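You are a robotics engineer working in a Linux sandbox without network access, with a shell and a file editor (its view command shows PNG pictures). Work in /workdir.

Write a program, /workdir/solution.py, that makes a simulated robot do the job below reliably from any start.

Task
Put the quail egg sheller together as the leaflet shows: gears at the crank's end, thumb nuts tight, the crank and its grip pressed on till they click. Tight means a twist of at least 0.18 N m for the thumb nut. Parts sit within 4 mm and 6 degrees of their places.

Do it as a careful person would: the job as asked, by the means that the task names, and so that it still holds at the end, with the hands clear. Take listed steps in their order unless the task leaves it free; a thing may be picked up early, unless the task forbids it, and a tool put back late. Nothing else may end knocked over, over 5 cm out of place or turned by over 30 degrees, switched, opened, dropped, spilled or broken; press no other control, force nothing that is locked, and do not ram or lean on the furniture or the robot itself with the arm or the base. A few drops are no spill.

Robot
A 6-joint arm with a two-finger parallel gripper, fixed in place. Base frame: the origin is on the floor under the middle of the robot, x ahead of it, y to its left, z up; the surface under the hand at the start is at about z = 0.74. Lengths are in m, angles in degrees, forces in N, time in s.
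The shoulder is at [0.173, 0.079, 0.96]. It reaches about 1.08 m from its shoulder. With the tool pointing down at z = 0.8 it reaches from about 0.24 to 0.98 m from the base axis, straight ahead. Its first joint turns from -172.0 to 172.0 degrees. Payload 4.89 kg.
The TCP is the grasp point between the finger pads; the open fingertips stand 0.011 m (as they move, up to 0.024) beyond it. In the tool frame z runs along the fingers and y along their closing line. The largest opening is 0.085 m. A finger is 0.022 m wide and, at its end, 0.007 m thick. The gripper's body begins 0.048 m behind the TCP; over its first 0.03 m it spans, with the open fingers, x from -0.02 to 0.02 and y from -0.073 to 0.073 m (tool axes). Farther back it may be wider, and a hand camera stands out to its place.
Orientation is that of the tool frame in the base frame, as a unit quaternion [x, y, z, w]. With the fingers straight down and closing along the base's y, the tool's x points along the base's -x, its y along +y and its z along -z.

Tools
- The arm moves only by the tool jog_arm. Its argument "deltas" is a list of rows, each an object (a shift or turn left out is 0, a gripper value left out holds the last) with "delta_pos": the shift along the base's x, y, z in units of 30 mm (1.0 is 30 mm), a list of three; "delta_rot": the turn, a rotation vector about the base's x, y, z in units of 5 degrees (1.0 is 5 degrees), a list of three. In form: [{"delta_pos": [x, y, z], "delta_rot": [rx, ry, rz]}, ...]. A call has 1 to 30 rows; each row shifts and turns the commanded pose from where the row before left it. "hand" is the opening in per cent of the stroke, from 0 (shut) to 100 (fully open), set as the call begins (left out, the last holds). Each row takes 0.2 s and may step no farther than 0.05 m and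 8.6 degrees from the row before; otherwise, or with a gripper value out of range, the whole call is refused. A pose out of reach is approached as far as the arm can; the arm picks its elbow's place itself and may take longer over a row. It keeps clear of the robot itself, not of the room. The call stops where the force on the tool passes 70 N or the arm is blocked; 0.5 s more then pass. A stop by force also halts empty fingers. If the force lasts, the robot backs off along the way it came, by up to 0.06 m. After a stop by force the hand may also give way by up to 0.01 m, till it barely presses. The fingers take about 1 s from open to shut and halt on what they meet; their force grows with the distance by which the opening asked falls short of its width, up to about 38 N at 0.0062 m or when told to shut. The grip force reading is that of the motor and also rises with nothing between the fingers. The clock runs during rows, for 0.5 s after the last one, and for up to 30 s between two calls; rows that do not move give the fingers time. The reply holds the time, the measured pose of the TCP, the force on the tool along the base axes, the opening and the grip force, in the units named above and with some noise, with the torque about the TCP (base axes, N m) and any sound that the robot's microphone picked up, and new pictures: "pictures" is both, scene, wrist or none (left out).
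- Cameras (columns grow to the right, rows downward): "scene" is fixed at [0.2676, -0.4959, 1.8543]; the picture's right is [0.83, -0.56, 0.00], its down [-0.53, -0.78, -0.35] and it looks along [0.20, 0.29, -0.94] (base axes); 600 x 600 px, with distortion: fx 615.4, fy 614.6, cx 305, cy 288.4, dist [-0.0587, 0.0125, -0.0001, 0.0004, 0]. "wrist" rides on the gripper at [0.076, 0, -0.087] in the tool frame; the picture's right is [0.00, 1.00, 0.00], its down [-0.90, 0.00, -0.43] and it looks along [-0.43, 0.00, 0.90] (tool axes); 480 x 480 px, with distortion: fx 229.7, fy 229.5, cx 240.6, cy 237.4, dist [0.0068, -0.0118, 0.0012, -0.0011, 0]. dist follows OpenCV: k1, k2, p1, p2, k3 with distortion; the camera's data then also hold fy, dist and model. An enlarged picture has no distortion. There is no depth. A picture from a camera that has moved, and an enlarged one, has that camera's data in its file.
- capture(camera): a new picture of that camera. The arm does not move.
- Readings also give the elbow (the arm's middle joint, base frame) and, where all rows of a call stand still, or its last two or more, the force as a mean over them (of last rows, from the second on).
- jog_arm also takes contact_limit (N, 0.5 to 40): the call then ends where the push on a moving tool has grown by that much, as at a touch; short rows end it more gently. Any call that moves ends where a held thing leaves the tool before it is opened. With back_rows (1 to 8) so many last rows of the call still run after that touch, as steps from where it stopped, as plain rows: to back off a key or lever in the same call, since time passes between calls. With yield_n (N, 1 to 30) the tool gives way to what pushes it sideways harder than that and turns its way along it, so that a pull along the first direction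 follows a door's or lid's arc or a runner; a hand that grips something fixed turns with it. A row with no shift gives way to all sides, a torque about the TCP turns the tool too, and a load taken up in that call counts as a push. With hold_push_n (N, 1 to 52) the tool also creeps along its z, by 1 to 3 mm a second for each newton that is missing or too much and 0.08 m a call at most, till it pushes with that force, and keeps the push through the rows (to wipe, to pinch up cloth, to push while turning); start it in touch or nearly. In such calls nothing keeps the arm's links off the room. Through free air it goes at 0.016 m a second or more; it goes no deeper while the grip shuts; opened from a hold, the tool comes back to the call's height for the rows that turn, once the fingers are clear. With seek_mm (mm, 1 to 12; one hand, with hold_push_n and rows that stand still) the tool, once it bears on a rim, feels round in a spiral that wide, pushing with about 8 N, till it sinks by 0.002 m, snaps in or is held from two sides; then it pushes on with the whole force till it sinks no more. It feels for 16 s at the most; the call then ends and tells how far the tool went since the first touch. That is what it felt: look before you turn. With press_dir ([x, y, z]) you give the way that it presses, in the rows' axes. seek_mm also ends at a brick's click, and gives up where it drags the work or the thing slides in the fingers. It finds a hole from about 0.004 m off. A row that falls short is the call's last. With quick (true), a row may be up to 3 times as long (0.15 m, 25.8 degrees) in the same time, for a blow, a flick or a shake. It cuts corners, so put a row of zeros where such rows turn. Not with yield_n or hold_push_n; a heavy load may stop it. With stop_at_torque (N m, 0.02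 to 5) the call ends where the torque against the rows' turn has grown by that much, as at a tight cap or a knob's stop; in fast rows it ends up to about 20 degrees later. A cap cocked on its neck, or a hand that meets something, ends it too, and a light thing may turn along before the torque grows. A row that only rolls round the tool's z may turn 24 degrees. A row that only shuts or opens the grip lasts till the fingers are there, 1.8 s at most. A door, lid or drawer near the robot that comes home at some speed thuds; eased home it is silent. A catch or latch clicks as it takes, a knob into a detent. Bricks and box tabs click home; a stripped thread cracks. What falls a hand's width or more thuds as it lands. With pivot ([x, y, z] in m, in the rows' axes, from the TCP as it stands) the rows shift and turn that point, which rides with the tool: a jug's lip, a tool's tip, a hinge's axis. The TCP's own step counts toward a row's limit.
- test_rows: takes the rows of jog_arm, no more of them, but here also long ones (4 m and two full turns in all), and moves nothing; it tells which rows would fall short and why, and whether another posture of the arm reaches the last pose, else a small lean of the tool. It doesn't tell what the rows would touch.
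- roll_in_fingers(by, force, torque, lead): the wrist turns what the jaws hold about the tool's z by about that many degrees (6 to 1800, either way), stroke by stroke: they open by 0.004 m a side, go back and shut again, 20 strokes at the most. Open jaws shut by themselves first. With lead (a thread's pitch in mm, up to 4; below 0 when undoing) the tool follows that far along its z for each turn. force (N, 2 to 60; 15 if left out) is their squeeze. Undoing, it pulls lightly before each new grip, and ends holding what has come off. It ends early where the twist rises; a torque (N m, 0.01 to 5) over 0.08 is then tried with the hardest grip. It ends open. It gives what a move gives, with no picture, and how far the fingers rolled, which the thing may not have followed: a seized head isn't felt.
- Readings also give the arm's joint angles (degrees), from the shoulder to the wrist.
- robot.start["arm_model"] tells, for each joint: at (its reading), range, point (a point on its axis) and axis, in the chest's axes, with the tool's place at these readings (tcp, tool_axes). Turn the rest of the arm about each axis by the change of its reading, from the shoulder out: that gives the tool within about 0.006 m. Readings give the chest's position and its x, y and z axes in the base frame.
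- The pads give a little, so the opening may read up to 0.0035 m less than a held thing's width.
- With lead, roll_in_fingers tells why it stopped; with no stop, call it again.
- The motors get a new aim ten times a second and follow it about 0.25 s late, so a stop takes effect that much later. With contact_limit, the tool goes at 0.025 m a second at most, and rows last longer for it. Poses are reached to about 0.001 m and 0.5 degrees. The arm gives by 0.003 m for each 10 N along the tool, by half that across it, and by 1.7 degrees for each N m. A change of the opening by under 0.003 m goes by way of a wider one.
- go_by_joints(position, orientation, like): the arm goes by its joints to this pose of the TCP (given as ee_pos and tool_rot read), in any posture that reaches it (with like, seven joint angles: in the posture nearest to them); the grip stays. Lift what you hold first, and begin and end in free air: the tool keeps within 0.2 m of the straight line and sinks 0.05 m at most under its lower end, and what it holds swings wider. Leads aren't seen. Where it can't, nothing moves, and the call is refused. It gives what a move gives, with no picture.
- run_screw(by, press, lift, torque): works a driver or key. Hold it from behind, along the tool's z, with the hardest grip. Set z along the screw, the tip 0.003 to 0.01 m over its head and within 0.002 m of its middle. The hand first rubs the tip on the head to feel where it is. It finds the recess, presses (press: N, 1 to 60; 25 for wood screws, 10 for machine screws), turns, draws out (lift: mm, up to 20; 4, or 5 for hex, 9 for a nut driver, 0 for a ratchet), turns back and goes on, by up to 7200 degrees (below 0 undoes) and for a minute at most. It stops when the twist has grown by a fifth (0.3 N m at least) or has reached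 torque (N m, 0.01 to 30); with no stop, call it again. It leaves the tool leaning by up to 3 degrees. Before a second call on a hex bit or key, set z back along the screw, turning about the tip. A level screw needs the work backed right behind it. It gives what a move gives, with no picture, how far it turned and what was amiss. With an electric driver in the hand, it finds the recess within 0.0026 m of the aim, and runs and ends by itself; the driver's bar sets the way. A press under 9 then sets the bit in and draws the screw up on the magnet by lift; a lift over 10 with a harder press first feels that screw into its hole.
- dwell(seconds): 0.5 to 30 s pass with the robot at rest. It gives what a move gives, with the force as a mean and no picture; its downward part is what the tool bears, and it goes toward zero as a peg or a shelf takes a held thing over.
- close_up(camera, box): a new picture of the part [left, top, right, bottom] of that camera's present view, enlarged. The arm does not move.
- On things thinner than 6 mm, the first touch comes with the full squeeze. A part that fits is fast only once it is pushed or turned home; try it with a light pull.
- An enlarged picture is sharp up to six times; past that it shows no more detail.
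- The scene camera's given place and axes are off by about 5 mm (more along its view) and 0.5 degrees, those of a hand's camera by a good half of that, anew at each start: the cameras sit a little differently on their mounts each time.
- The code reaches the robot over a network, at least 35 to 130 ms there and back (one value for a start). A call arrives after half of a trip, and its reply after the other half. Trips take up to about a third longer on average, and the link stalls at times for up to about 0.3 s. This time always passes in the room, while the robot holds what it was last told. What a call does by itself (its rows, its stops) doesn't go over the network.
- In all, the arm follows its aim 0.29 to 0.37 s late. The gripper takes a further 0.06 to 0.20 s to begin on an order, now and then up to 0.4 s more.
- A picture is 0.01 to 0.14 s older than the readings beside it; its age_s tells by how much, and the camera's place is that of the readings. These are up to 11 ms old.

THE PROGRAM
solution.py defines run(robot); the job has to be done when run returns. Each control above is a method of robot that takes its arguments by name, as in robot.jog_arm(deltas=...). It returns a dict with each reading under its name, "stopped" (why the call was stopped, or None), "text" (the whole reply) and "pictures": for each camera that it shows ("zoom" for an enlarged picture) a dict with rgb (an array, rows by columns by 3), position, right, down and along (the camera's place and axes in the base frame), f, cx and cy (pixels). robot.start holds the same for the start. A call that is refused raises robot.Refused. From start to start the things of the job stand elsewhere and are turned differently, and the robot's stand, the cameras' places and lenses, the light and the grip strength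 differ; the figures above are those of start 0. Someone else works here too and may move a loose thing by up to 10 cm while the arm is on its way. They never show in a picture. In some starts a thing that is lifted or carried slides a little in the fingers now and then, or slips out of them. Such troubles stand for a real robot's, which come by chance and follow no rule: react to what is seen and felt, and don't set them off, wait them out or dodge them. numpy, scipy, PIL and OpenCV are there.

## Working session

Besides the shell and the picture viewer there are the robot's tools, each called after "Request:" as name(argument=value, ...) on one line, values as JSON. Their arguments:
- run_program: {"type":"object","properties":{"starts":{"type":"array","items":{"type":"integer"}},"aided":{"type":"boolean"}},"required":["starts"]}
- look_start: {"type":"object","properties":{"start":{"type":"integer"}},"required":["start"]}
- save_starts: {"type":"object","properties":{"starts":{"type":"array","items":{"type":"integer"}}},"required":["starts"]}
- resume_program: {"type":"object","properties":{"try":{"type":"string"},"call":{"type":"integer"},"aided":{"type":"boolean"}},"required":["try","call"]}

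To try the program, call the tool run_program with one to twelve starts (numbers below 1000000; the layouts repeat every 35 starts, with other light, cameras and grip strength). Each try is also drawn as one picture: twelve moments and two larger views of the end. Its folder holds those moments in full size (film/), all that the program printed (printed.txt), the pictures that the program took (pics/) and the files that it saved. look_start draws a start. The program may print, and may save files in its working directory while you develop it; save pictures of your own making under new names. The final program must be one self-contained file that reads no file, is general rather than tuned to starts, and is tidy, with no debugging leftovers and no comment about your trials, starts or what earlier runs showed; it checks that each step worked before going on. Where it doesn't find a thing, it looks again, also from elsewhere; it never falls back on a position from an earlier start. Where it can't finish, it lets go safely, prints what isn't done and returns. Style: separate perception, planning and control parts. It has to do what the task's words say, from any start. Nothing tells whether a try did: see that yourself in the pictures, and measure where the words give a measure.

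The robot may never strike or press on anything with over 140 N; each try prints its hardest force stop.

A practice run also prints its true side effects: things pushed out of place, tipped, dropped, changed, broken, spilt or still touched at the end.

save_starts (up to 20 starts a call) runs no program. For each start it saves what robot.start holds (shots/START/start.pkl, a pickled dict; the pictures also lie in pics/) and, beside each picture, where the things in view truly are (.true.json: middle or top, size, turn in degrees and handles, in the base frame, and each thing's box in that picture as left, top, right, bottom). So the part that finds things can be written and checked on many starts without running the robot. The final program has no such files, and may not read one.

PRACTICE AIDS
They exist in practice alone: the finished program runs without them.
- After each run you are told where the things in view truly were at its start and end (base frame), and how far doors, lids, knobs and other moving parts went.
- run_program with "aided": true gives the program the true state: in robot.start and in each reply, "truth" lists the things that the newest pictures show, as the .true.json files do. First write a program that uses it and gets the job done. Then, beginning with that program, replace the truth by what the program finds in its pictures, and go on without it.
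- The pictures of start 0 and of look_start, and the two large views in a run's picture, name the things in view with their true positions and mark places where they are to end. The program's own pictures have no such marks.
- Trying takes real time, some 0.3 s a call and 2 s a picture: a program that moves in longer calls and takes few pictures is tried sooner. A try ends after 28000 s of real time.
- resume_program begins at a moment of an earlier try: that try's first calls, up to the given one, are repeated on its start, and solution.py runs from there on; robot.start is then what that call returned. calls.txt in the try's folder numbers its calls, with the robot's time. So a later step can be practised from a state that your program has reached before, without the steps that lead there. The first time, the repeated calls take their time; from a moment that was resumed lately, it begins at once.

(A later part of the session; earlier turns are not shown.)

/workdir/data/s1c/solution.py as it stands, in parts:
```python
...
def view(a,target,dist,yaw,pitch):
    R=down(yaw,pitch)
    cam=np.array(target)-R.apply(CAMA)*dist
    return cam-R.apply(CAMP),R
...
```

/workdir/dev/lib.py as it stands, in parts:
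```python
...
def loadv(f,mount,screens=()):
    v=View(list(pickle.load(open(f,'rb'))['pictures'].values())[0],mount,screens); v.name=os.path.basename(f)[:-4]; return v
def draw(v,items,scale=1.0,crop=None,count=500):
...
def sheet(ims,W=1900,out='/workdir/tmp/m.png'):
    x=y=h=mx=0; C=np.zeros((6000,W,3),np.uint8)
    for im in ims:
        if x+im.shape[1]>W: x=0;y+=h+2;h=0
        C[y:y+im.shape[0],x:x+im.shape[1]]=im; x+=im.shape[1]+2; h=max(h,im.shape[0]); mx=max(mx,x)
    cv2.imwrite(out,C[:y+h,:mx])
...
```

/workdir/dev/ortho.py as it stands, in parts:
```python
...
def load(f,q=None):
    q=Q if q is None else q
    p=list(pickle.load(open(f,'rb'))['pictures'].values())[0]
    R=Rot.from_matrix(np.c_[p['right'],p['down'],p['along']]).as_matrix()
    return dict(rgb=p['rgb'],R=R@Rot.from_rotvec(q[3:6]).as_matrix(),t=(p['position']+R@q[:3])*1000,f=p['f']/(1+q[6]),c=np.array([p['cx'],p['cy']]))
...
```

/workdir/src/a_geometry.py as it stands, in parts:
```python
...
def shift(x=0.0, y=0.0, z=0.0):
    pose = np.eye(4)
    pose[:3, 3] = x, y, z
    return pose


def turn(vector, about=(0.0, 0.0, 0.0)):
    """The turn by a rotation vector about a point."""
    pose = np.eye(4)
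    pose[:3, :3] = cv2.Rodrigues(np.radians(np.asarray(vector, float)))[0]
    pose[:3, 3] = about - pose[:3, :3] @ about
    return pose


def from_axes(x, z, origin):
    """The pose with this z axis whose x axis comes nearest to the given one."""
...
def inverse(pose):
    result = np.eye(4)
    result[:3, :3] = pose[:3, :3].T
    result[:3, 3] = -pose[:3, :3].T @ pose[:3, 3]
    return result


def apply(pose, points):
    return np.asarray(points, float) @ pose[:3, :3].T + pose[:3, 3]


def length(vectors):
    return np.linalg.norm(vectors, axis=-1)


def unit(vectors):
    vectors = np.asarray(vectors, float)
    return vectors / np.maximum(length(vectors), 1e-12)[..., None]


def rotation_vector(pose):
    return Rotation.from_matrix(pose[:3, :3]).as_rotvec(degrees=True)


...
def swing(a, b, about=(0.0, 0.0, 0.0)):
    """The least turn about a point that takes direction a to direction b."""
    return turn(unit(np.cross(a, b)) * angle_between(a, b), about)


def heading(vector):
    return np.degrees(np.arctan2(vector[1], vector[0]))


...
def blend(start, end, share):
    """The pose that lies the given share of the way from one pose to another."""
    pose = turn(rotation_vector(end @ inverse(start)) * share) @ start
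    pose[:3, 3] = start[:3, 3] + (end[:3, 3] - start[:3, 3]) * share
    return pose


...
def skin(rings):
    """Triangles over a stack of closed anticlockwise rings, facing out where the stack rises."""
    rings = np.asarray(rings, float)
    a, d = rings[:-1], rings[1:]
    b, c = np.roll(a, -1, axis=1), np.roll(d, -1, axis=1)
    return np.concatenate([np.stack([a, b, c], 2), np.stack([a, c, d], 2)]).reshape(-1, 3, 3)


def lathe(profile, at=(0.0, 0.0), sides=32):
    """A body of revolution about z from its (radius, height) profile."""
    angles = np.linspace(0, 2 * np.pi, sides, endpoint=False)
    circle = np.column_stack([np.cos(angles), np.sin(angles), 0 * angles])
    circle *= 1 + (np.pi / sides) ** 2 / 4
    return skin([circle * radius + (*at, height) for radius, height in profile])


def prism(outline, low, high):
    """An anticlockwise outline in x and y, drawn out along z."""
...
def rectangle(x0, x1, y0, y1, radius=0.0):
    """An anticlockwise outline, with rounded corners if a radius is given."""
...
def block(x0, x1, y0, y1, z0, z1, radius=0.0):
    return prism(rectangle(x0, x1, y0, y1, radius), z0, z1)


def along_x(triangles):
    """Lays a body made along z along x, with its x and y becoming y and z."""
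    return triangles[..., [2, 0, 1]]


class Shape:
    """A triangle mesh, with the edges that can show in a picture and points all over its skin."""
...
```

View /workdir/tmp/m.png

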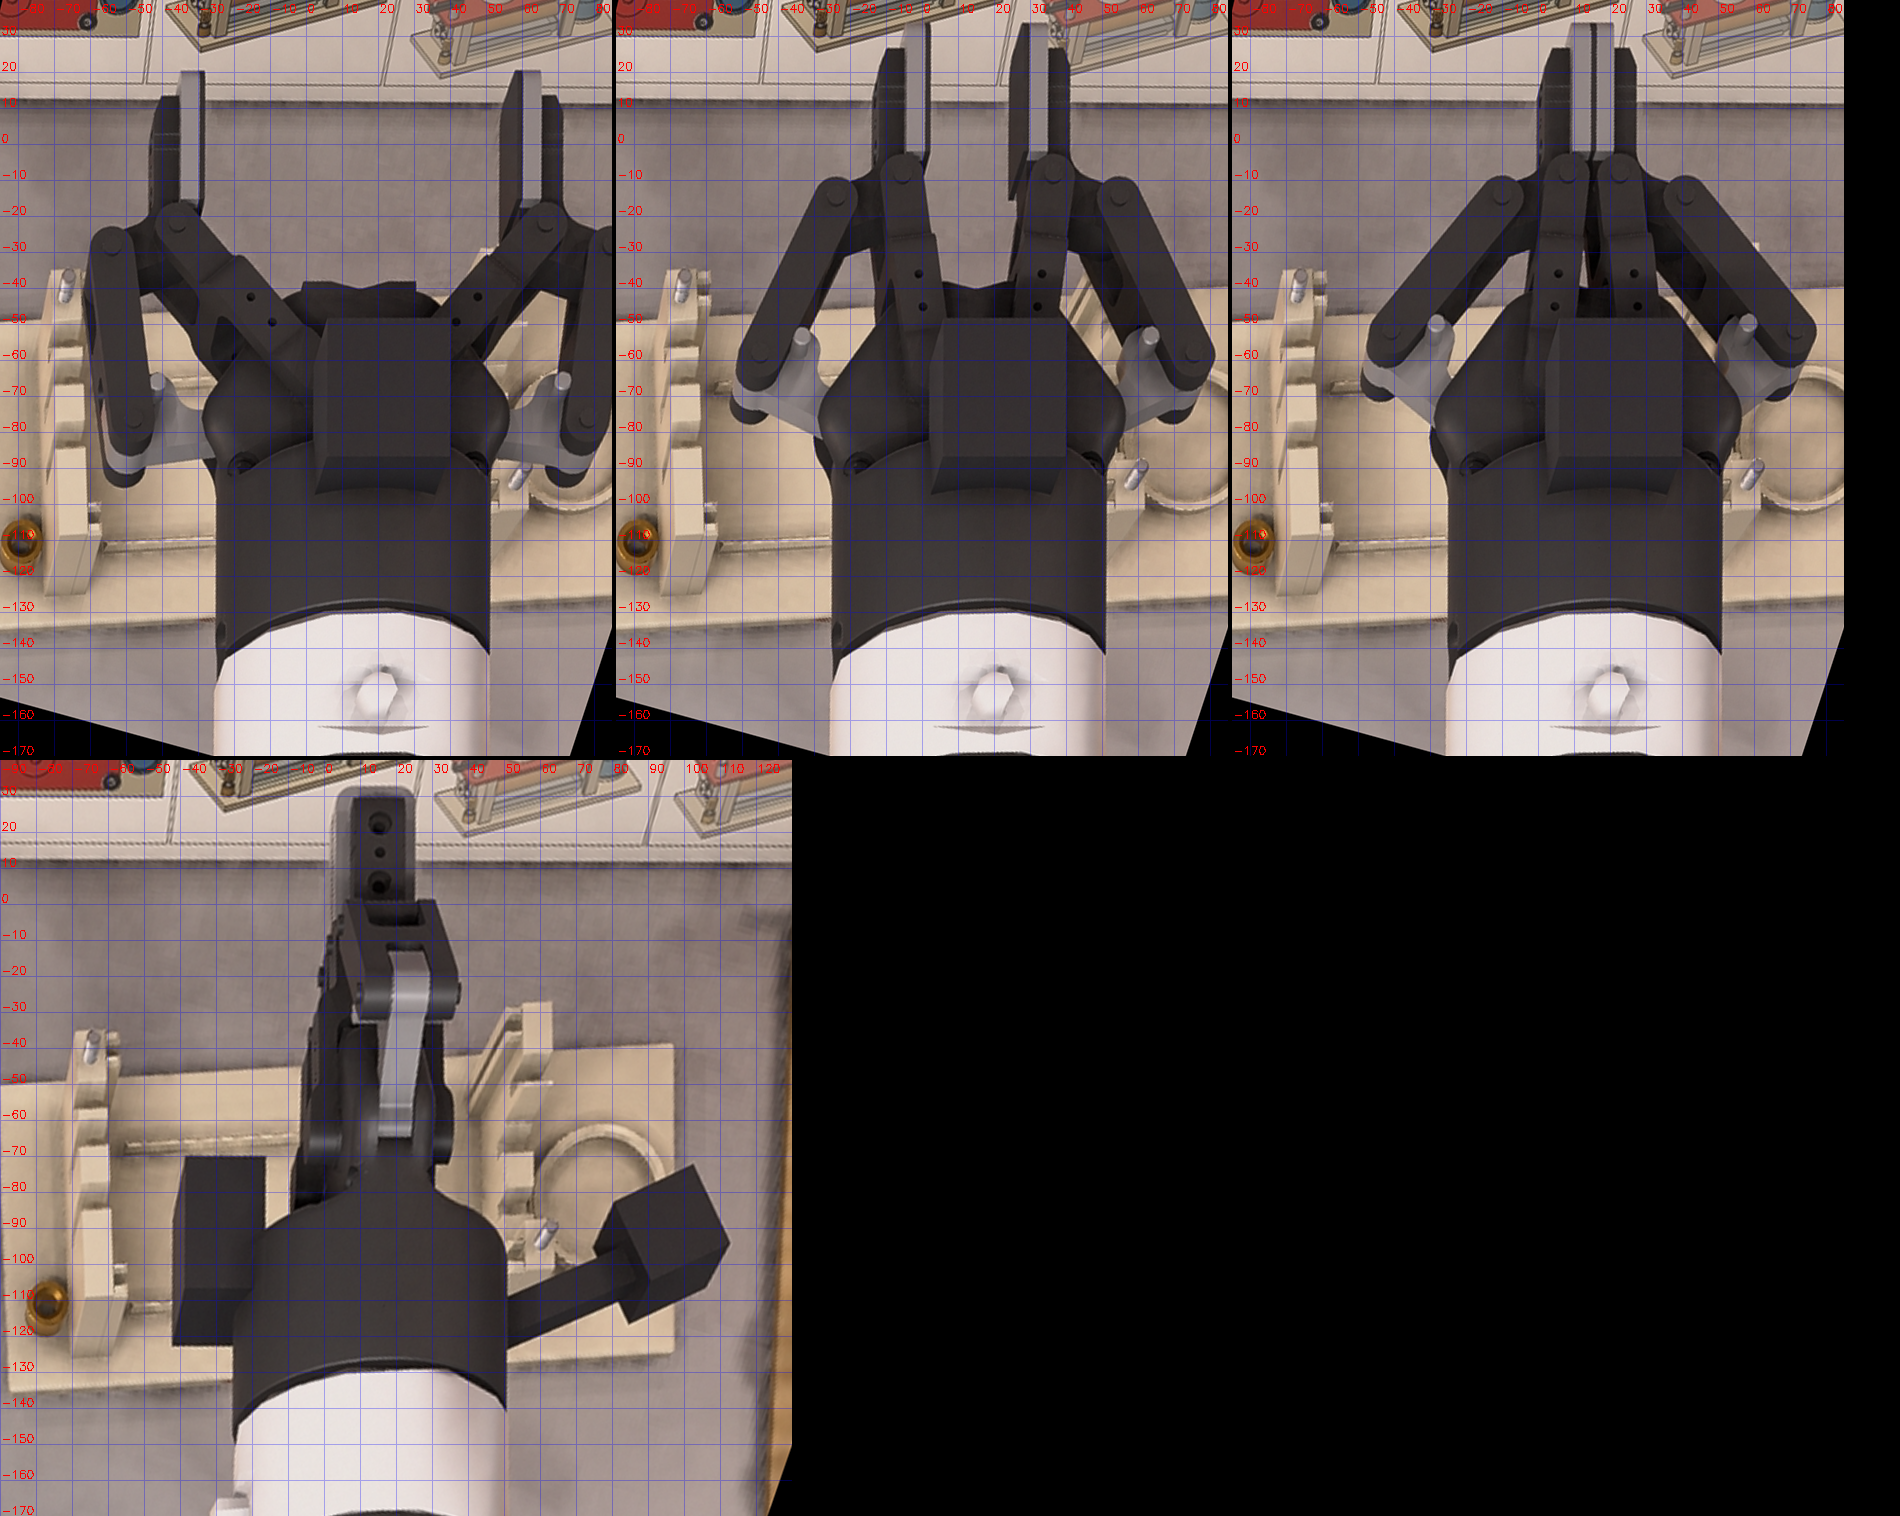

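```bash
cd /workdir; cat > src/b_shapes.py <<'E'


# ==================================================================================================
# The shapes of the things.  Each has z up as it sits in the sheller, and x towards the gears.
# ==================================================================================================

WALL_INSIDE, WALL_OUTSIDE, WALL_TOP, FLOOR = 84.2, 96.1, 95.0, 13.7
ROLLER_Y, ROLLER_Z, SPIRAL_Y, SPIRAL_Z, PANE_Y = 12.0, 48.0, 26.0, 74.1, 43.2
STUD, BUSH, RING, MOUTH = (90.55, 40.1), (106.1, -31.7), (-133.3, 0.0), (22.0, -6.0)
STUD_TOP, COVER_TOP, CRANK_ARM = 115.0, 100.0, 36.0
BOARD = 10.0


def frame_shape():
    def slot(y, axle, top):
        side = [(5.3, top), (3.4, top - 4), (3.4, axle - 3)]
        return [(y + dy, z) for dy, z in side] + [(y - dy, z) for dy, z in side[::-1]]

    def wall(middle):
        return [(-50, FLOOR), (50, FLOOR), (50, WALL_TOP), *slot(SPIRAL_Y, SPIRAL_Z, WALL_TOP),
                *middle, (-50, WALL_TOP)]

    def roller_slots(top):
        return slot(ROLLER_Y, ROLLER_Z, top) + slot(-ROLLER_Y, ROLLER_Z, top)

    outlet = [(18.8, WALL_TOP), (18.8, 59), *roller_slots(59), (-31.1, 59), (-31.1, WALL_TOP)]
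    bodies = [block(-166.7, 122.9, -61.7, 61.7, 5, FLOOR),
              along_x(prism(wall(roller_slots(WALL_TOP)), WALL_INSIDE, WALL_OUTSIDE)),
              along_x(prism(wall(outlet), -WALL_OUTSIDE, -WALL_INSIDE)),
              lathe([(28.9, FLOOR), (28.9, 20.3), (24.4, 20.3), (24.4, FLOOR)], RING),
              lathe([(8.8, FLOOR), (8.8, 30.1), (6.5, 30.1), (4.4, 27)], BUSH, 20)]
    for side in (1, -1):
        bodies.append(lathe([(3, WALL_TOP), (3, STUD_TOP - 1), (2, STUD_TOP), (0, STUD_TOP)],
                            side * np.array(STUD), 14))
        bodies.append(block(-70.2, 70.2, *sorted([side * 30.1, side * 33.9]), FLOOR, 18))
        for rib in (1, -1):
            a, b = sorted([side * PANE_Y + rib * 1.95, side * PANE_Y + rib * 6.8])
            outline = [(a, FLOOR), (b, FLOOR), (b, 91.4), (b - 1.5, 94.9), (a + 1.5, 94.9), (a, 91.4)]
            bodies += [along_x(prism(outline, 78.2, WALL_INSIDE)),
                       along_x(prism(outline, -WALL_INSIDE, -78.2))]
    return Shape(*bodies)


def roller_shape(radius, gear):
    body = [(3, 81.6), (radius - 1.8, 81.6), (radius, 79.8)]
    profile = [(0, -100), (3, -100), *[(r, -x) for r, x in body], *body[::-1],
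               (3, 98.3), (gear, 98.3), (gear, 105.3), (3, 105.3), (3, 108), (0, 108)]
    return Shape(along_x(lathe(profile, sides=24)))


def pan_shape():
    rings = [np.column_stack([rectangle(-82 + inset, 82 - inset, -29 + inset, 29 - inset, 6.5 - inset),
                              np.full(24, z)]) for inset, z in ((0, 1), (0, 17.5), (1.3, 17.5), (1.3, 1.5))]
    return Shape(skin(rings), block(-80.7, 80.7, -27.7, 27.7, 0, 1.5, 5.2))


def cover_shape():
    holes = [(20, MOUTH), (3.6, STUD), (3.6, -np.array(STUD)), (7.55, BUSH)]
    return Shape(block(-102, 122, -52.1, 52.1, 0, 5, 6.5), block(-51.8, -12.4, -6.8, 6.8, 5, 24.8, 2.5),
                 *[lathe([(radius, 5), (radius, 4.99)], at) for radius, at in holes])


def crank_shape():
    hub = [(0, 1.8), (4.2, 1.8), (5.85, 0), (10.8, 0), (10.8, 16), (5.85, 16), (4.2, 14.2), (0, 14.2)]
    return Shape(lathe(hub), block(8.5, 43.8, -5.6, 5.6, 0.3, 8.5, 2),
                 lathe([(3, 8.5), (3, 24), (2, 25), (0, 25)], (CRANK_ARM, 0), 16))


SHAPES = {
    "frame": frame_shape(),
    "catcher": Shape(lathe([(0, 0), (22, 0), (23.5, 2), (23.5, 9.2), (27.5, 38), (24.15, 38),
                            (20.4, 5), (0, 5)], sides=40)),
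    "pan": pan_shape(),
    "roller": roller_shape(11, 11.6),
    "spiral": roller_shape(9, 17.2),
    "pane": Shape(block(-82.9, 82.9, -1.4, 1.4, 0.2, 80)),
    "cover": cover_shape(),
    "nut": Shape(lathe([(0, 1), (3, 1), (4.1, 0), (7.75, 0), (7.75, 5.1), (13.7, 5.1), (13.7, 17),
                        (4.1, 17), (3, 16), (0, 16)])),
    "shaft": Shape(lathe([(0, 0), (3, 0), (4, 1), (4, 20), (7.05, 24.4), (7.05, 41.4), (4, 46.4),
                          (4, 72), (7.05, 75.9), (7.05, 108), (4, 108), (4, 119), (3, 120), (0, 120)],
                         sides=24)),
    "hopper": Shape(lathe([(16.2, 0), (18, 0), (19.4, 2), (19.4, 7.3), (27, 7.3), (27, 41.8),
                           (23.4, 41.8), (23.4, 20), (16.2, 7.3), (16.2, 0)], sides=40)),
    "crank": crank_shape(),
    "stopper": Shape(lathe([(0, 0), (20, 0), (22.5, 3), (22.5, 7.5), (26.85, 7.5), (26.85, 10),
                            (7.9, 10), (7.9, 23.9), (6.1, 26.1), (0, 26.1)], sides=40)),
    "grip": Shape(lathe([(0, 1.5), (3.1, 1.5), (4.5, 0), (8.95, 0), (8.95, 23.8), (6.1, 27), (0, 27)])),
}

FULL_GAP = 85.0
CAMERA_IN_TOOL = from_axes(Y, [-0.4304, 0, 0.9026], [76.3, 0, -87.0])


def fingertip(gap):
    """How far the fingertips stand beyond the tool point at an opening."""
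    return np.sqrt(57.15 ** 2 - (gap / 2 - 5.5) ** 2) - 32.8


def hand_pieces(gap):
    """The hand's +y half as convex pieces: an outline in the tool's y and z, and a span in its x."""
    y, z = gap / 2, fingertip(gap)
    knuckle_y, knuckle_z = 64 + 0.08 * gap, -66 - 0.28 * gap
    return [
        (rectangle(y, y + 7, z - 38, z), -11, 11),
        (rectangle(y + 7, y + 13.5, z - 38, z - 5), -8, 8),
        ([(y + 1.5, z - 57), (y + 32, z - 57), (y + 32, z - 46), (y + 14, z - 37), (y + 1.5, z - 37)],
         -15, 15),
        ([(6, -77), (20, -80), (y + 14, z - 48), (y + 2, z - 43)], -19.5, 19.5),
        ([(knuckle_y - 16, knuckle_z - 8), (knuckle_y + 2, knuckle_z - 4), (y + 33, z - 48),
          (y + 18, z - 52)], -14, 14),
        ([(0, -100), (44, -100), (44, -78), (21, -48), (0, -48)], -16, 16),
        (rectangle(0, 39, -200, -83), -39, 39),
        (rectangle(0, 18, -125, -80), -53, 0),
        (rectangle(0, 14, -125, -79), 0, 99),
    ]


def hand_triangles(gap):
    """The fingers and the palm, which stand in the hand camera's view."""
    half = np.concatenate([along_x(prism(*piece)) for piece in hand_pieces(gap)[:6]])
    return np.concatenate([half, half * (-1, -1, 1)])
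E
cat > src/f_kin.py <<'E'


# ==================================================================================================
# Planning: the arm's reach, clearance, paths and grasps
# ==================================================================================================

DOWN = from_axes(-X, -Z, np.zeros(3))


def tool_pose(position, yaw, pitch=0.0):
    """The tool pointing down, pitched towards its camera's side and then turned about the vertical."""
    return shift(*position) @ turn(Z * yaw) @ turn(Y * pitch) @ DOWN


def lean_and_yaw(pose):
    """Splits a tool pose's turn into a lean (a rotation vector) and a turn about the vertical."""
    lean = swing(-Z, pose[:3, 2])
    return rotation_vector(lean), heading(-(inverse(lean) @ pose)[:3, 0])


class Kinematics:
    """The arm's joints, from the model that the robot gives of itself."""

    def __init__(self, start):
        model = start["arm_model"]
        chest = from_axes(start["chest axes"][0], start["chest axes"][2],
                          np.array(start["chest position"]) * 1000)
        self.moving = np.flatnonzero(length(np.array(model["axis"])) > 0.5)
        self.axes = unit(np.array(model["axis"])[self.moving] @ chest[:3, :3].T)
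        self.points = apply(chest, np.array(model["point"])[self.moving] * 1000)
        self.zero = np.array(model["at"])[self.moving]
        self.limits = np.array(model["range"])[self.moving]
        self.tool = chest @ from_axes(model["tool_axes"][0], model["tool_axes"][2],
                                      np.array(model["tcp"]) * 1000)

    def forward(self, joints):
        """The tool's pose, and each joint's place and axis."""
        chain, points, axes = np.eye(4), [], []
        for axis, point, angle in zip(self.axes, self.points, joints - self.zero):
            points.append(apply(chain, point))
            axes.append(chain[:3, :3] @ axis)
            chain = chain @ turn(axis * angle, point)
        return chain @ self.tool, np.array(points), np.array(axes)

    def solve(self, goal, joints):
        """The joint angles for a pose, in the posture of the given ones; None if out of reach."""
        for _ in range(30):
            pose, points, axes = self.forward(joints)
            error = np.r_[(goal[:3, 3] - pose[:3, 3]) / 300,
                          cv2.Rodrigues(goal[:3, :3] @ pose[:3, :3].T)[0][:, 0]]
            if length(error) < 3e-3:
                return joints
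            jacobian = np.column_stack([np.cross(axes, pose[:3, 3] - points) / 300, axes]).T
            step = np.linalg.solve(jacobian.T @ jacobian + 1e-4 * np.eye(6), jacobian.T @ error)
            joints = joints + np.degrees(step) / max(1.0, np.abs(step).max() / 0.5)
        return None

    def room(self, joints):
        """How far the joint nearest to an end of its range is from that end."""
        return min((joints - self.limits[:, 0]).min(), (self.limits[:, 1] - joints).min())
E
cat > tmp/t.py <<'E'
exec(open('/workdir/dev/lib.py').read())
for f in sorted(glob.glob('data/s1a/fr?.pkl')+glob.glob('data/s1b/[LRS]?.pkl')):
    r=pickle.load(open(f,'rb')); v=loadv(f,None); T=v.reported@inverse(CAMERA_IN_TOOL)
    print(f,T[:3,3]-np.array(r['pose'][0])*1000,(Rotation.from_matrix(T[:3,:3])*Rotation.from_quat(r['pose'][1]).inv()).as_rotvec(degrees=True))
E
python3 tmp/t.py
cat src/*.py > solution.py; cat >> solution.py <<'E'
import pickle,time
class Arm:
    def __init__(s,robot):
        s.r=robot; s.read(robot.start); s.aim=s.pose.copy()
    def read(s,r):
        s.last=r; s.pose=shift(*np.array(r['ee_pos'])*1000); s.pose[:3,:3]=Rotation.from_quat(r['tool_rot']).as_matrix()
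    def send(s,poses,**kw):
        rows=[]
        for p in poses:
            rows.append({'delta_pos':list((p[:3,3]-s.aim[:3,3])/30),'delta_rot':list(rotation_vector(p@inverse(s.aim))/5)}); s.aim=p
        for i in range(0,len(rows),30): s.read(s.r.jog_arm(deltas=rows[i:i+30],**kw))
    def line(s,T,step=45,rs=8,hold=0,ease=False,**kw):
        n=max(1,int(np.ceil(max(length(T[:3,3]-s.aim[:3,3])/step,length(rotation_vector(T@inverse(s.aim)))/rs))))
        sh=[(i+1)/n for i in range(n)]
        if ease: sh=sh[:-1]+[1-.4/n,1-.1/n,1]
        s.send([blend(s.aim,T,x) for x in sh]+[T]*hold,**kw)
def run(robot):
    np.set_printoptions(precision=2,suppress=True)
    a=Arm(robot); rng=np.random.default_rng(int(robot.start['ee_pos'][0]*1e4)); print(time.time())
    def shot(n,box): 
        r=robot.close_up(camera='wrist',box=box); r['gap']=a.last['finger_gap']; pickle.dump(r,open(n+'.pkl','wb'))
    for i,y in enumerate((160,-180,-520)):
        a.line(tool_pose([576,y,1233],0),hold=1); shot(f'sv{i}0',[0,0,270,270]); shot(f'sv{i}1',[210,0,480,270])
    a.line(tool_pose([560,-200,1050],0))
    for k in range(6):
        T=tool_pose([rng.uniform(480,640),rng.uniform(-300,0),1010],rng.uniform(-60,60))
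        e=lambda: a.pose[:3,3]-T[:3,3]
        a.line(T,ease=k%2==1); print('\narr',k,e(),rotation_vector(a.pose@inverse(T)))
        T=shift(0,0,-20)@T; a.line(T,step=5); print('slow',e())
        for i in range(4):
            a.send([shift(*(-0.7*e()))@a.aim]); print(' servo',e(),end='')
        print()
        for i in range(5):
            d=-e()*0.7*(k>=3); d[2]=-4; T=shift(0,0,-4)@T
            a.line(shift(*d)@a.aim,step=2.2,contact_limit=5); print(' desc',e(),end='')
        print()
        for i in range(2):
            T=shift(0,0,-20)@T; a.line(shift(0,0,-20)@a.aim,step=5,contact_limit=3); print(' long',e(),a.last['stopped'],end='')
    print('\n',time.time(),' '*2500)
E
```

```text
data/s1a/fr0.pkl [ 0.04 -0.48  0.32] [-0.02 -0.1  -0.05]
data/s1a/fr1.pkl [ 0.1  -0.51  0.1 ] [ 0.02 -0.11 -0.02]
data/s1a/fr2.pkl [ 0.01 -0.29 -0.1 ] [-0.03 -0.13 -0.1 ]
data/s1a/fr3.pkl [ 0.03 -0.39  0.08] [-0.04 -0.15 -0.1 ]
data/s1a/fr4.pkl [-0.14 -0.34  0.47] [-0.03 -0.11 -0.07]
data/s1a/fr5.pkl [-0.05 -0.38  0.29] [-0.05 -0.1   0.05]
data/s1b/L0.pkl [-0.1  -0.21  0.1 ] [-0.04 -0.12 -0.08]
data/s1b/L1.pkl [ 0.14 -0.44  0.49] [-0.07 -0.05 -0.05]
data/s1b/L2.pkl [-0.04 -0.07 -0.28] [-0.07 -0.19 -0.02]
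data/s1b/L3.pkl [-0.42 -0.46  0.25] [ 0.02 -0.23 -0.02]
data/s1b/L4.pkl [-0.11 -0.41  0.39] [-0.09 -0.15 -0.08]
data/s1b/R0.pkl [-0.12 -0.28  0.32] [-0.01 -0.16 -0.08]
data/s1b/R1.pkl [ 0.18 -0.16  0.37] [-0.02 -0.13 -0.06]
data/s1b/R2.pkl [-0.31 -0.13  0.18] [-0.03 -0.12 -0.06]
data/s1b/R3.pkl [-0.28 -0.28  0.05] [ 0.   -0.14 -0.03]
data/s1b/R4.pkl [-0.1  -0.15  0.11] [-0.03 -0.18 -0.04]
data/s1b/S0.pkl [-0.23 -0.19  0.07] [-0.07 -0.12 -0.05]
data/s1b/S1.pkl [-0.07 -0.23  0.58] [-0.03 -0.14 -0.1 ]
data/s1b/S2.pkl [-0.12 -0.27  0.39] [-0.05 -0.13 -0.09]
data/s1b/S3.pkl [-0.2  -0.54 -0.  ] [-0.02 -0.19  0.03]
```

Request:
run_program(starts=[0,2,18,28], aided=true)

```text
start 0: the program ran to its end; ended at 108 s after 88 calls; force stops 0; side effects: none; picture: runs/008_start0/film.png
truly, at the start (base frame, m): sheller frame middle [0.553, -0.17, 0.797], turned -137.0 degrees; rubber roller middle [0.42, 0.149, 0.771], turned -90.0 degrees; rubber roller middle [0.47, 0.15, 0.771], turned -90.0 degrees; feed spiral middle [0.524, 0.15, 0.771], turned -90.0 degrees; shell pan middle [0.775, 0.145, 0.749], turned 99.0 degrees; side pane middle [0.64, 0.149, 0.79], turned -90.0 degrees; side pane middle [0.672, 0.149, 0.79], turned -90.0 degrees; red sheller cover middle [0.635, -0.475, 0.762], turned -90.0 degrees; white hopper middle [0.506, -0.381, 0.771], turned 110.0 degrees; hopper stopper middle [0.534, -0.486, 0.763], turned 77.0 degrees; blue egg catcher middle [0.542, -0.649, 0.759], turned 16.0 degrees; worm shaft middle [0.55, -0.573, 0.81], turned -90.0 degrees; thumb nut middle [0.39, -0.404, 0.75], turned -25.0 degrees; thumb nut middle [0.438, -0.44, 0.758], turned -90.0 degrees; crank middle [0.468, -0.491, 0.762], turned -90.0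 degrees; red crank grip middle [0.39, -0.466, 0.753], turned 94.0 degrees
truly, at the end (base frame, m): sheller frame middle [0.553, -0.17, 0.797], turned -137.0 degrees; rubber roller middle [0.42, 0.149, 0.771], turned -90.0 degrees; rubber roller middle [0.47, 0.15, 0.771], turned -90.0 degrees; feed spiral middle [0.524, 0.15, 0.771], turned -90.0 degrees; shell pan middle [0.775, 0.145, 0.749], turned 99.0 degrees; side pane middle [0.64, 0.149, 0.79], turned -90.0 degrees; side pane middle [0.672, 0.149, 0.79], turned -90.0 degrees; red sheller cover middle [0.635, -0.475, 0.762], turned -90.0 degrees; white hopper middle [0.506, -0.381, 0.771], turned 110.0 degrees; hopper stopper middle [0.534, -0.486, 0.763], turned 77.0 degrees; blue egg catcher middle [0.542, -0.649, 0.759], turned 16.0 degrees; worm shaft middle [0.55, -0.573, 0.81], turned -90.0 degrees; thumb nut middle [0.39, -0.404, 0.75], turned -25.0 degrees; thumb nut middle [0.438, -0.44, 0.758], turned -90.0 degrees; crank middle [0.468, -0.491, 0.762], turned -90.0 degrees; red crank grip middle [0.39, -0.466, 0.753], turned 94.0 degrees

start 2: the program ran to its end; ended at 105 s after 88 calls; force stops 0; side effects: none; picture: runs/008_start2/film.png
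truly, at the start (base frame, m): sheller frame middle [0.528, -0.069, 0.797], turned -90.0 degrees; rubber roller middle [0.37, 0.242, 0.771], turned -93.0 degrees; rubber roller middle [0.42, 0.24, 0.771], turned -93.0 degrees; feed spiral middle [0.713, 0.262, 0.753], turned 96.0 degrees; shell pan middle [0.537, 0.233, 0.759], turned -93.0 degrees; side pane middle [0.59, 0.23, 0.79], turned -93.0 degrees; side pane middle [0.622, 0.229, 0.79], turned -93.0 degrees; red sheller cover middle [0.585, -0.375, 0.762], turned -90.0 degrees; white hopper middle [0.332, -0.466, 0.766], turned 100.0 degrees; hopper stopper middle [0.376, -0.561, 0.753], turned -57.0 degrees; blue egg catcher middle [0.334, -0.135, 0.759], turned -55.0 degrees; worm shaft middle [0.5, -0.473, 0.81], turned -90.0 degrees; thumb nut middle [0.402, -0.185, 0.748], turned -75.0 degrees; thumb nut middle [0.334, -0.341, 0.753], turned 84.0 degrees; crank middle [0.418, -0.391, 0.762], turned -90.0 degrees; red crank grip middle [0.324, -0.393, 0.753], turned -116.0 degrees
truly, at the end (base frame, m): sheller frame middle [0.528, -0.069, 0.797], turned -90.0 degrees; feed spiral middle [0.713, 0.262, 0.753], turned 96.0 degrees; shell pan middle [0.537, 0.233, 0.759], turned -93.0 degrees; side pane middle [0.59, 0.23, 0.79], turned -93.0 degrees; side pane middle [0.622, 0.229, 0.79], turned -93.0 degrees; red sheller cover middle [0.585, -0.375, 0.762], turned -90.0 degrees; white hopper middle [0.332, -0.466, 0.766], turned 100.0 degrees; hopper stopper middle [0.376, -0.561, 0.753], turned -57.0 degrees; blue egg catcher middle [0.334, -0.135, 0.759], turned -55.0 degrees; worm shaft middle [0.5, -0.473, 0.81], turned -90.0 degrees; thumb nut middle [0.402, -0.185, 0.748], turned -75.0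 degrees; thumb nut middle [0.334, -0.341, 0.753], turned 84.0 degrees; crank middle [0.418, -0.391, 0.762], turned -90.0 degrees; red crank grip middle [0.324, -0.393, 0.753], turned -116.0 degrees; sheller leaflet middle [0.78, -0.149, 0.873], turned -89.0 degrees; crank board middle [0.5, -0.375, 0.756], turned -90.0 degrees

start 18: the program ran to its end; ended at 107 s after 88 calls; force stops 0; side effects: none; picture: runs/008_start18/film.png
truly, at the start (base frame, m): sheller frame middle [0.551, -0.229, 0.797], turned -95.0 degrees; rubber roller middle [0.51, 0.068, 0.761], turned -95.0 degrees; rubber roller middle [0.414, 0.106, 0.771], turned -96.0 degrees; feed spiral middle [0.468, 0.101, 0.771], turned -96.0 degrees; shell pan middle [0.359, -0.149, 0.749], turned -92.0 degrees; side pane middle [0.583, 0.089, 0.79], turned -96.0 degrees; side pane middle [0.615, 0.085, 0.79], turned -96.0 degrees; red sheller cover middle [0.585, -0.525, 0.762], turned -90.0 degrees; white hopper middle [0.352, -0.292, 0.761], turned 135.0 degrees; hopper stopper middle [0.475, -0.52, 0.763], turned -90.0 degrees; blue egg catcher middle [0.407, -0.67, 0.765], turned -136.0 degrees; worm shaft middle [0.5, -0.623, 0.81], turned -90.0 degrees; thumb nut middle [0.326, -0.437, 0.748], turned 2.0 degrees; thumb nut middle [0.374, -0.462, 0.758], turned 130.0 degrees; crank middle [0.418, -0.541, 0.762], turned -90.0 degrees; red crank grip middle [0.311, -0.53, 0.753], turned -167.0 degrees
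truly, at the end (base frame, m): sheller frame middle [0.551, -0.229, 0.797], turned -95.0 degrees; rubber roller middle [0.51, 0.068, 0.761], turned -95.0 degrees; rubber roller middle [0.414, 0.106, 0.771], turned -96.0 degrees; feed spiral middle [0.468, 0.101, 0.771], turned -96.0 degrees; shell pan middle [0.359, -0.149, 0.749], turned -92.0 degrees; side pane middle [0.583, 0.089, 0.79], turned -96.0 degrees; side pane middle [0.615, 0.085, 0.79], turned -96.0 degrees; red sheller cover middle [0.585, -0.525, 0.762], turned -90.0 degrees; white hopper middle [0.352, -0.292, 0.761], turned 135.0 degrees; hopper stopper middle [0.475, -0.52, 0.763], turned -90.0 degrees; blue egg catcher middle [0.407, -0.67, 0.765], turned -136.0 degrees; worm shaft middle [0.5, -0.623, 0.81], turned -90.0 degrees; thumb nut middle [0.326, -0.437, 0.748], turned 2.0 degrees; thumb nut middle [0.374, -0.462, 0.758], turned 130.0 degrees; crank middle [0.418, -0.541, 0.762], turned -90.0 degrees; red crank grip middle [0.311, -0.53, 0.753], turned -167.0 degrees

start 28: the program ran to its end; ended at 109 s after 88 calls; force stops 0; side effects: none; picture: runs/008_start28/film.png
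truly, at the start (base frame, m): sheller frame middle [0.633, -0.112, 0.797], turned -89.0 degrees; rubber roller middle [0.427, 0.193, 0.751], turned 95.0 degrees; rubber roller middle [0.533, 0.171, 0.771], turned -90.0 degrees; feed spiral middle [0.815, 0.216, 0.753], turned -105.0 degrees; shell pan middle [0.65, 0.17, 0.759], turned -90.0 degrees; side pane middle [0.703, 0.17, 0.79], turned -90.0 degrees; side pane middle [0.735, 0.17, 0.79], turned -90.0 degrees; red sheller cover middle [0.685, -0.425, 0.762], turned -90.0 degrees; white hopper middle [0.462, -0.15, 0.761], turned 101.0 degrees; hopper stopper middle [0.508, -0.597, 0.753], turned 36.0 degrees; blue egg catcher middle [0.457, -0.34, 0.769], turned -77.0 degrees; worm shaft middle [0.6, -0.523, 0.81], turned -90.0 degrees; thumb nut middle [0.515, -0.269, 0.748], turned 169.0 degrees; thumb nut middle [0.523, -0.315, 0.758], turned -99.0 degrees; crank middle [0.518, -0.442, 0.762], turned -90.0 degrees; red crank grip middle [0.437, -0.435, 0.753], turned -115.0 degrees
truly, at the end (base frame, m): sheller frame middle [0.633, -0.112, 0.797], turned -89.0 degrees; rubber roller middle [0.427, 0.193, 0.751], turned 95.0 degrees; rubber roller middle [0.533, 0.171, 0.771], turned -90.0 degrees; feed spiral middle [0.815, 0.216, 0.753], turned -105.0 degrees; shell pan middle [0.65, 0.17, 0.759], turned -90.0 degrees; side pane middle [0.703, 0.17, 0.79], turned -90.0 degrees; side pane middle [0.735, 0.17, 0.79], turned -90.0 degrees; red sheller cover middle [0.685, -0.425, 0.762], turned -90.0 degrees; white hopper middle [0.462, -0.15, 0.761], turned 101.0 degrees; hopper stopper middle [0.508, -0.597, 0.753], turned 36.0 degrees; blue egg catcher middle [0.457, -0.34, 0.769], turned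 -77.0 degrees; worm shaft middle [0.6, -0.523, 0.81], turned -90.0 degrees; thumb nut middle [0.515, -0.269, 0.748], turned 169.0 degrees; thumb nut middle [0.523, -0.315, 0.758], turned -99.0 degrees; crank middle [0.518, -0.442, 0.762], turned -90.0 degrees; red crank grip middle [0.437, -0.435, 0.753], turned -115.0 degrees
```

```bash
cd /workdir; ls runs; for d in $(ls -d runs/* | tail -4); do head -1 $d/printed.txt; tail -1 $d/printed.txt | cut -c1-30; done; cat runs/008*/printed.txt | cut -c1-200
```

```text
003_start1
004_start1
005_start1
006_start1
007_start1
008_start0
008_start18
008_start2
008_start28
1797945161.1778853
 1797945290.4130328           
1797945160.198604
 1797945286.6231267           
1797945160.3806512
 1797945284.6848123           
1797945158.5349538
 1797945288.0575984           
1797945161.1778853

arr 0 [-0.33  1.35  2.4 ] [ 0.   0.  -0.1]
slow [0.57 0.35 1.  ]
 servo [-0.73 -0.05  0.1 ] servo [-0.73 -0.05  0.2 ] servo [0.77 0.25 0.1 ] servo [-0.63  0.25 -0.8 ]
 desc [-0.43  0.45  0.  ] desc [ 0.57 -0.15  0.  ] desc [ 0.17  0.95 -0.4 ] desc [ 0.17  0.95 -1.  ] desc [0.37 0.75 0.1 ]
 long [ 0.17 -0.05 -0.8 ] None long [ 1.07  0.65 -0.5 ] None
arr 1 [0.11 0.8  0.8 ] [-0.15 -0.07  0.12]
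slow [0.01 0.6  0.6 ]
 servo [-0.69 -0.2  -0.4 ] servo [ 0.21  0.8  -0.4 ] servo [ 0.31 -0.5   0.7 ] servo [ 0.41 -0.1  -0.5 ]
 desc [ 0.11 -0.3  -0.1 ] desc [ 0.01 -0.2   0.  ] desc [ 0.21 -0.3   0.1 ] desc [ 0.71  0.2  -0.5 ] desc [0.61 0.7  0.4 ]
 long [ 0.41 -0.1   0.4 ] None long [ 0.31 -0.1   0.1 ] None
arr 2 [-0.83  0.61  1.1 ] [ 0.11 -0.04  0.2 ]
slow [-0.13  0.31  0.4 ]
 servo [-0.13  0.31  0.5 ] servo [ 0.67 -0.19 -0.5 ] servo [ 0.67 -0.19 -0.4 ] servo [-0.83 -0.39  0.5 ]
 desc [-0.23  0.51  0.6 ] desc [-0.33  0.21  0.8 ] desc [-1.23  1.01  0.9 ] desc [-1.33  0.81  1.  ] desc [-0.03  0.31  1.4 ]
 long [-0.33  0.31  1.3 ] None long [-0.23  0.31  1.4 ] None
arr 3 [0.82 1.34 0.4 ] [-0.21  0.1  -0.15]
slow [0.42 0.24 0.2 ]
 servo [0.32 0.34 0.3 ] servo [-0.28 -0.56  0.3 ] servo [-0.58  0.94  0.3 ] servo [ 0.32  0.44 -0.5 ]
 desc [-0.08 -0.36 -0.6 ] desc [-0.08 -0.26 -0.6 ] desc [-0.18 -0.16 -0.3 ] desc [ 0.62  0.74 -0.2 ] desc [-0.18 -0.46 -0.2 ]
 long [ 0.02 -1.46  0.7 ] None long [-0.48 -0.06 -0.6 ] None
arr 4 [-0.43  1.04  1.1 ] [ 0.15 -0.21  0.01]
slow [-0.13 -0.46  1.  ]
 servo [0.27 0.14 0.1 ] servo [0.27 0.14 0.1 ] servo [0.27 0.14 0.2 ] servo [-0.43  0.74  0.  ]
 desc [-0.33 -0.36  0.4 ] desc [ 0.47 -0.76  0.6 ] desc [-0.03 -0.66 -0.1 ] desc [-0.13  0.94 -0.3 ] desc [-0.23  0.54  0.6 ]
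 long [-0.03  0.74 -0.1 ] None long [-0.13 -0.06  0.3 ] None
arr 5 [-0.54  1.24  0.8 ] [-0.01 -0.26 -0.14]
slow [-0.74  0.34  1.  ]
 servo [ 0.36 -0.56  0.2 ] servo [ 0.36 -0.56  0.2 ] servo [ 0.36 -0.56  0.2 ] servo [-0.14  1.24  0.1 ]
 desc [-0.34  0.84  0.  ] desc [ 0.96 -0.26  0.2 ] desc [-0.54 -0.36 -0.1 ] desc [-0.44 -0.16  0.1 ] desc [-0.44 -0.16  0.4 ]
 long [-0.44 -0.06 -0.1 ] None long [-0.14 -0.06  0.7 ] None
 1797945290.4130328                                                                                                                                                                                     
1797945160.198604

arr 0 [ 3.07 -0.37  2.3 ] [-0.2   0.16  0.02]
slow [0.47 1.03 1.1 ]
 servo [-0.43  0.03 -0.3 ] servo [ 0.67 -0.47  0.1 ] servo [-0.33  0.03 -0.1 ] servo [-0.23 -0.07  0.  ]
 desc [-0.83  0.63 -1.  ] desc [-1.03  0.63 -0.5 ] desc [-0.93  0.33 -0.9 ] desc [ 0.07 -0.07 -0.7 ] desc [-0.43  0.53 -0.9 ]
 long [-0.83 -0.07 -0.4 ] None long [-0.03  0.63  0.  ] None
arr 1 [ 0.77  0.99 -0.5 ] [ 0.21 -0.15 -0.17]
slow [0.97 0.89 0.1 ]
 servo [-0.53  0.29  0.1 ] servo [ 0.47 -0.31  0.1 ] servo [ 0.47 -0.31  0.1 ] servo [-0.53  0.59  0.  ]
 desc [-0.53  0.49  0.1 ] desc [0.37 1.29 0.  ] desc [-0.53  0.69 -0.4 ] desc [-0.73  0.69 -0.4 ] desc [-0.33  0.89 -0.3 ]
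 long [-1.03  0.19 -0.3 ] None long [-1.13  0.09  0.  ] None
arr 2 [0.78 2.02 1.3 ] [-0.12  0.23  0.02]
slow [0.98 1.22 0.3 ]
 servo [-0.12  0.82  0.2 ] servo [ 0.18 -0.68  0.5 ] servo [ 0.18 -0.48 -0.6 ] servo [-0.22  0.62 -0.6 ]
 desc [-0.32  0.82 -0.7 ] desc [-0.62  0.22 -0.4 ] desc [ 0.38 -0.48  0.3 ] desc [ 0.38 -0.28  0.4 ] desc [ 0.28 -0.48 -0.1 ]
 long [-0.62  0.02  0.  ] None long [0.08 0.32 0.4 ] None
arr 3 [0.7  0.63 0.4 ] [-0.25 -0.04  0.21]
slow [ 0.8   1.63 -0.6 ]
 servo [ 0.9  -0.47  0.5 ] servo [-0.3   1.33  0.4 ] servo [-0.7   0.43  0.4 ] servo [ 0.3  -0.07 -0.4 ]
 desc [-0.7  -1.07 -0.8 ] desc [-0.3  -0.37 -0.5 ] desc [ 0.5   0.33 -0.6 ] desc [ 0.4   0.13 -0.3 ] desc [-0.2  -0.37 -0.4 ]
 long [ 0.4  -1.77 -0.6 ] None long [ 0.3  -0.37 -1.  ] None
arr 4 [ 0.8   1.83 -0.7 ] [-0.1  -0.05  0.03]
slow [ 0.6   1.83 -0.3 ]
 servo [ 0.3   0.73 -0.1 ] servo [-0.3  -0.17 -0.3 ] servo [-0.4   0.33  0.8 ] servo [ 0.5  -0.57 -0.3 ]
 desc [-0.2   0.03 -0.3 ] desc [-0.2  -0.17 -0.2 ] desc [0.7  0.83 0.9 ] desc [ 0.   -0.07 -0.2 ] desc [ 0.1  -0.17  0.3 ]
 long [-0.7   0.23 -0.4 ] None long [-0.7   0.53 -0.3 ] None
arr 5 [ 0.19  1.86 -1.1 ] [-0.15 -0.21  0.28]
slow [ 1.69  1.96 -0.5 ]
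 servo [-0.21  0.66  0.6 ] servo [-0.11 -0.54 -0.7 ] servo [ 0.09 -0.64  0.3 ] servo [ 0.49 -0.04  0.4 ]
 desc [-1.01  1.06  0.6 ] desc [-0.41 -0.44 -0.4 ] desc [-0.21  0.36 -0.5 ] desc [ 0.69 -0.24 -0.6 ] desc [ 0.69 -0.24 -0.1 ]
 long [0.09 0.16 0.7 ] None long [ 0.49 -0.24 -0.3 ] None
 1797945286.6231267                                                                                                                                                                                     
1797945160.3806512

arr 0 [-1.23  0.8   0.8 ] [ 0.09 -0.21 -0.03]
slow [-1.83 -0.6   0.3 ]
 servo [-0.83  0.4   0.4 ] servo [0.27 0.5  0.4 ] servo [0.17 0.5  0.3 ] servo [0.17 0.5  0.3 ]
 desc [ 0.27 -0.2  -0.4 ] desc [ 1.07  1.   -0.3 ] desc [ 0.97 -0.1  -0.9 ] desc [ 0.97 -0.1   0.2 ] desc [ 1.07 -0.2  -0.6 ]
 long [ 1.17 -0.1  -0.1 ] None long [1.37 0.3  0.4 ] None
arr 1 [-0.06  0.64  0.5 ] [ 0.    0.   -0.14]
slow [-0.86  0.44 -0.1 ]
 servo [-0.16 -0.46 -0.1 ] servo [-0.26 -0.36  0.  ] servo [-0.26 -0.36  0.  ] servo [ 0.64  0.84 -0.1 ]
 desc [0.64 0.84 0.3 ] desc [0.84 0.44 0.  ] desc [-0.16  0.14  0.4 ] desc [-0.16  0.44  0.2 ] desc [-0.16  1.64  0.4 ]
 long [0.34 1.54 1.5 ] None long [ 0.34  0.84 -0.1 ] None
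arr 2 [0.28 0.41 0.5 ] [-0.11  0.03 -0.  ]
slow [-0.32  0.51 -0.2 ]
 servo [-0.42  0.61 -0.1 ] servo [ 0.48 -0.29 -0.3 ] servo [ 0.38 -0.39  0.6 ] servo [-0.42  0.41  0.7 ]
 desc [-1.32  0.41  0.  ] desc [-1.32  0.41  0.1 ] desc [-1.52  0.31  0.1 ] desc [-1.22 -0.59  0.1 ] desc [-1.12 -0.59  0.4 ]
 long [-0.12  0.61  0.8 ] None long [-0.82  0.91  1.1 ] None
arr 3 [0.04 0.24 0.5 ] [-0.06  0.25  0.22]
slow [-0.16  0.24  0.6 ]
 servo [-0.86  0.24 -0.3 ] servo [ 0.14  0.24 -0.2 ] servo [ 0.14  0.14 -0.2 ] servo [ 0.14  0.24 -0.2 ]
 desc [-0.76  0.14  0.  ] desc [-0.06 -0.36  0.1 ] desc [-0.16 -0.26  0.5 ] desc [ 1.34 -0.36  0.6 ] desc [-0.86  0.34  0.8 ]
 long [-0.46  0.14  0.2 ] None long [-0.36 -0.86  1.1 ] None
arr 4 [-2.17  1.78  2.3 ] [ 0.    0.   -0.24]
slow [-2.07  0.88  1.1 ]
 servo [0.03 0.38 0.  ] servo [-0.17 -0.62  0.1 ] servo [ 0.73  0.38 -1.1 ] servo [-0.27 -0.12  0.2 ]
 desc [ 0.93 -0.02  0.3 ] desc [-0.07 -0.82  0.4 ] desc [ 0.13  0.28 -0.4 ] desc [0.03 0.28 0.6 ] desc [ 0.13 -0.92  0.7 ]
 long [ 0.23 -0.02  0.1 ] None long [ 0.23  0.98 -0.5 ] None
arr 5 [-0.63  1.28  0.2 ] [-0.01 -0.23 -0.09]
slow [-0.63  0.18  0.7 ]
 servo [-0.53 -0.02 -0.6 ] servo [0.27 0.38 0.5 ] servo [0.07 0.28 0.4 ] servo [ 0.07 -0.52 -0.8 ]
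 desc [-0.53  0.28 -0.7 ] desc [ 0.37  0.48 -0.5 ] desc [ 0.37 -0.72 -1.6 ] desc [-0.53  0.28 -1.4 ] desc [ 0.97 -0.02 -1.  ]
 long [ 0.47 -0.72 -0.9 ] None long [ 0.47 -0.12 -1.2 ] None
 1797945284.6848123                                                                                                                                                                                     
1797945158.5349538

arr 0 [-1.72  0.83  1.  ] [ 0.04  0.11 -0.15]
slow [-0.72  1.23  0.7 ]
 servo [-0.02  0.13  0.2 ] servo [ 0.38 -0.87  0.1 ] servo [-0.02  0.23  0.2 ] servo [-0.02  0.23  0.1 ]
 desc [ 0.48 -0.27  0.2 ] desc [ 0.08 -0.37  0.  ] desc [ 0.18 -0.37  0.1 ] desc [1.18 0.33 0.  ] desc [ 0.98 -0.07  0.2 ]
 long [ 0.48 -0.17 -0.2 ] None long [ 0.58 -1.27  0.9 ] None
arr 1 [-0.02  0.61  0.5 ] [ 0.04  0.22 -0.23]
slow [-0.12  0.21  1.1 ]
 servo [ 0.38 -0.59 -0.2 ] servo [ 0.08  0.61 -0.3 ] servo [-0.82 -0.19  0.8 ] servo [0.18 0.61 0.6 ]
 desc [ 0.18  0.61 -0.2 ] desc [-0.22 -1.09  0.  ] desc [-0.32 -0.79 -0.9 ] desc [ 0.78 -0.29  0.  ] desc [ 0.18 -0.99 -0.2 ]
 long [ 0.98 -0.49  0.5 ] None long [ 1.18 -0.19  0.1 ] None
arr 2 [ 0.19 -0.25  0.7 ] [ 0.15 -0.31 -0.04]
slow [ 0.49 -0.25  0.8 ]
 servo [ 0.69 -1.05 -0.4 ] servo [0.09 0.05 0.6 ] servo [-0.81 -0.45 -0.2 ] servo [0.39 0.15 1.  ]
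 desc [-1.21  0.55  0.9 ] desc [-0.71  1.25  0.5 ] desc [ 0.09  0.25 -0.4 ] desc [0.09 0.45 0.4 ] desc [-0.01  0.65  0.5 ]
 long [-0.31 -0.15  0.4 ] None long [-0.51 -0.05  0.3 ] None
arr 3 [ 0.17 -1.24  0.3 ] [ 0.12 -0.1   0.12]
slow [ 0.87 -1.04  0.4 ]
 servo [ 0.37 -0.14 -0.5 ] servo [ 0.47 -0.04  0.3 ] servo [-0.63 -0.54  0.5 ] servo [ 0.47 -0.14 -0.5 ]
 desc [-0.43  0.26 -0.2 ] desc [-0.23  0.56 -0.1 ] desc [-0.43  0.46 -0.1 ] desc [ 0.07 -0.44 -0.2 ] desc [-0.13 -0.14 -0.1 ]
 long [ 0.37 -0.14 -0.4 ] None long [ 0.27  0.46 -0.3 ] None
arr 4 [-1.11 -0.06 -2.  ] [-0.14  0.09 -0.15]
slow [-0.01  0.24  0.5 ]
 servo [ 0.09  0.14 -0.2 ] servo [ 0.09  0.24 -0.3 ] servo [ 0.49 -0.66 -0.4 ] servo [-0.61 -1.26  0.6 ]
 desc [ 0.29 -0.06  0.7 ] desc [0.19 0.04 0.7 ] desc [0.09 0.14 0.9 ] desc [ 0.19 -0.06 -0.2 ] desc [-0.81 -0.46  0.  ]
 long [-0.61 -0.36  0.3 ] None long [-0.51 -0.36  0.8 ] None
arr 5 [-0.21 -0.12  1.5 ] [-0.1  -0.06  0.19]
slow [-0.31 -0.92  0.5 ]
 servo [ 0.29  0.28 -0.3 ] servo [ 0.29  0.28 -0.3 ] servo [-0.21 -1.02  0.6 ] servo [ 0.09  0.08 -0.4 ]
 desc [ 0.49 -0.62 -0.9 ] desc [ 0.09  0.38 -0.9 ] desc [-0.11  0.48 -1.  ] desc [-1.11 -0.12  0.2 ] desc [ 0.79 -0.32  0.3 ]
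 long [ 0.69 -0.62 -0.7 ] None long [ 0.89 -0.42  0.  ] None
 1797945288.0575984                                                                                                                                                                                     
```

```bash
cd /workdir; for s in 0 2 18 28; do mkdir -p data/sv$s; cp runs/008_start$s/sv*.pkl data/sv$s/; done
cat > tmp/t.py <<'E'
exec(open('/workdir/dev/lib.py').read())
ims=[]
for s in (0,2,18,28):
    for n in ('01','00','11','10','21','20'):
        ims.append(draw(loadv(f'data/sv{s}/sv{n}.pkl',None),[],0.65))
for s in range(3,35,2):
    im=pickle.load(open(f'shots/{s}/start.pkl','rb'))['pictures']['wrist']['rgb'][:300][::-1,::-1,::-1]
    ims.append(cv2.resize(im,(232,145),interpolation=cv2.INTER_AREA))
sheet(ims)
E
python3 tmp/t.py
```

```text
(no output)
```

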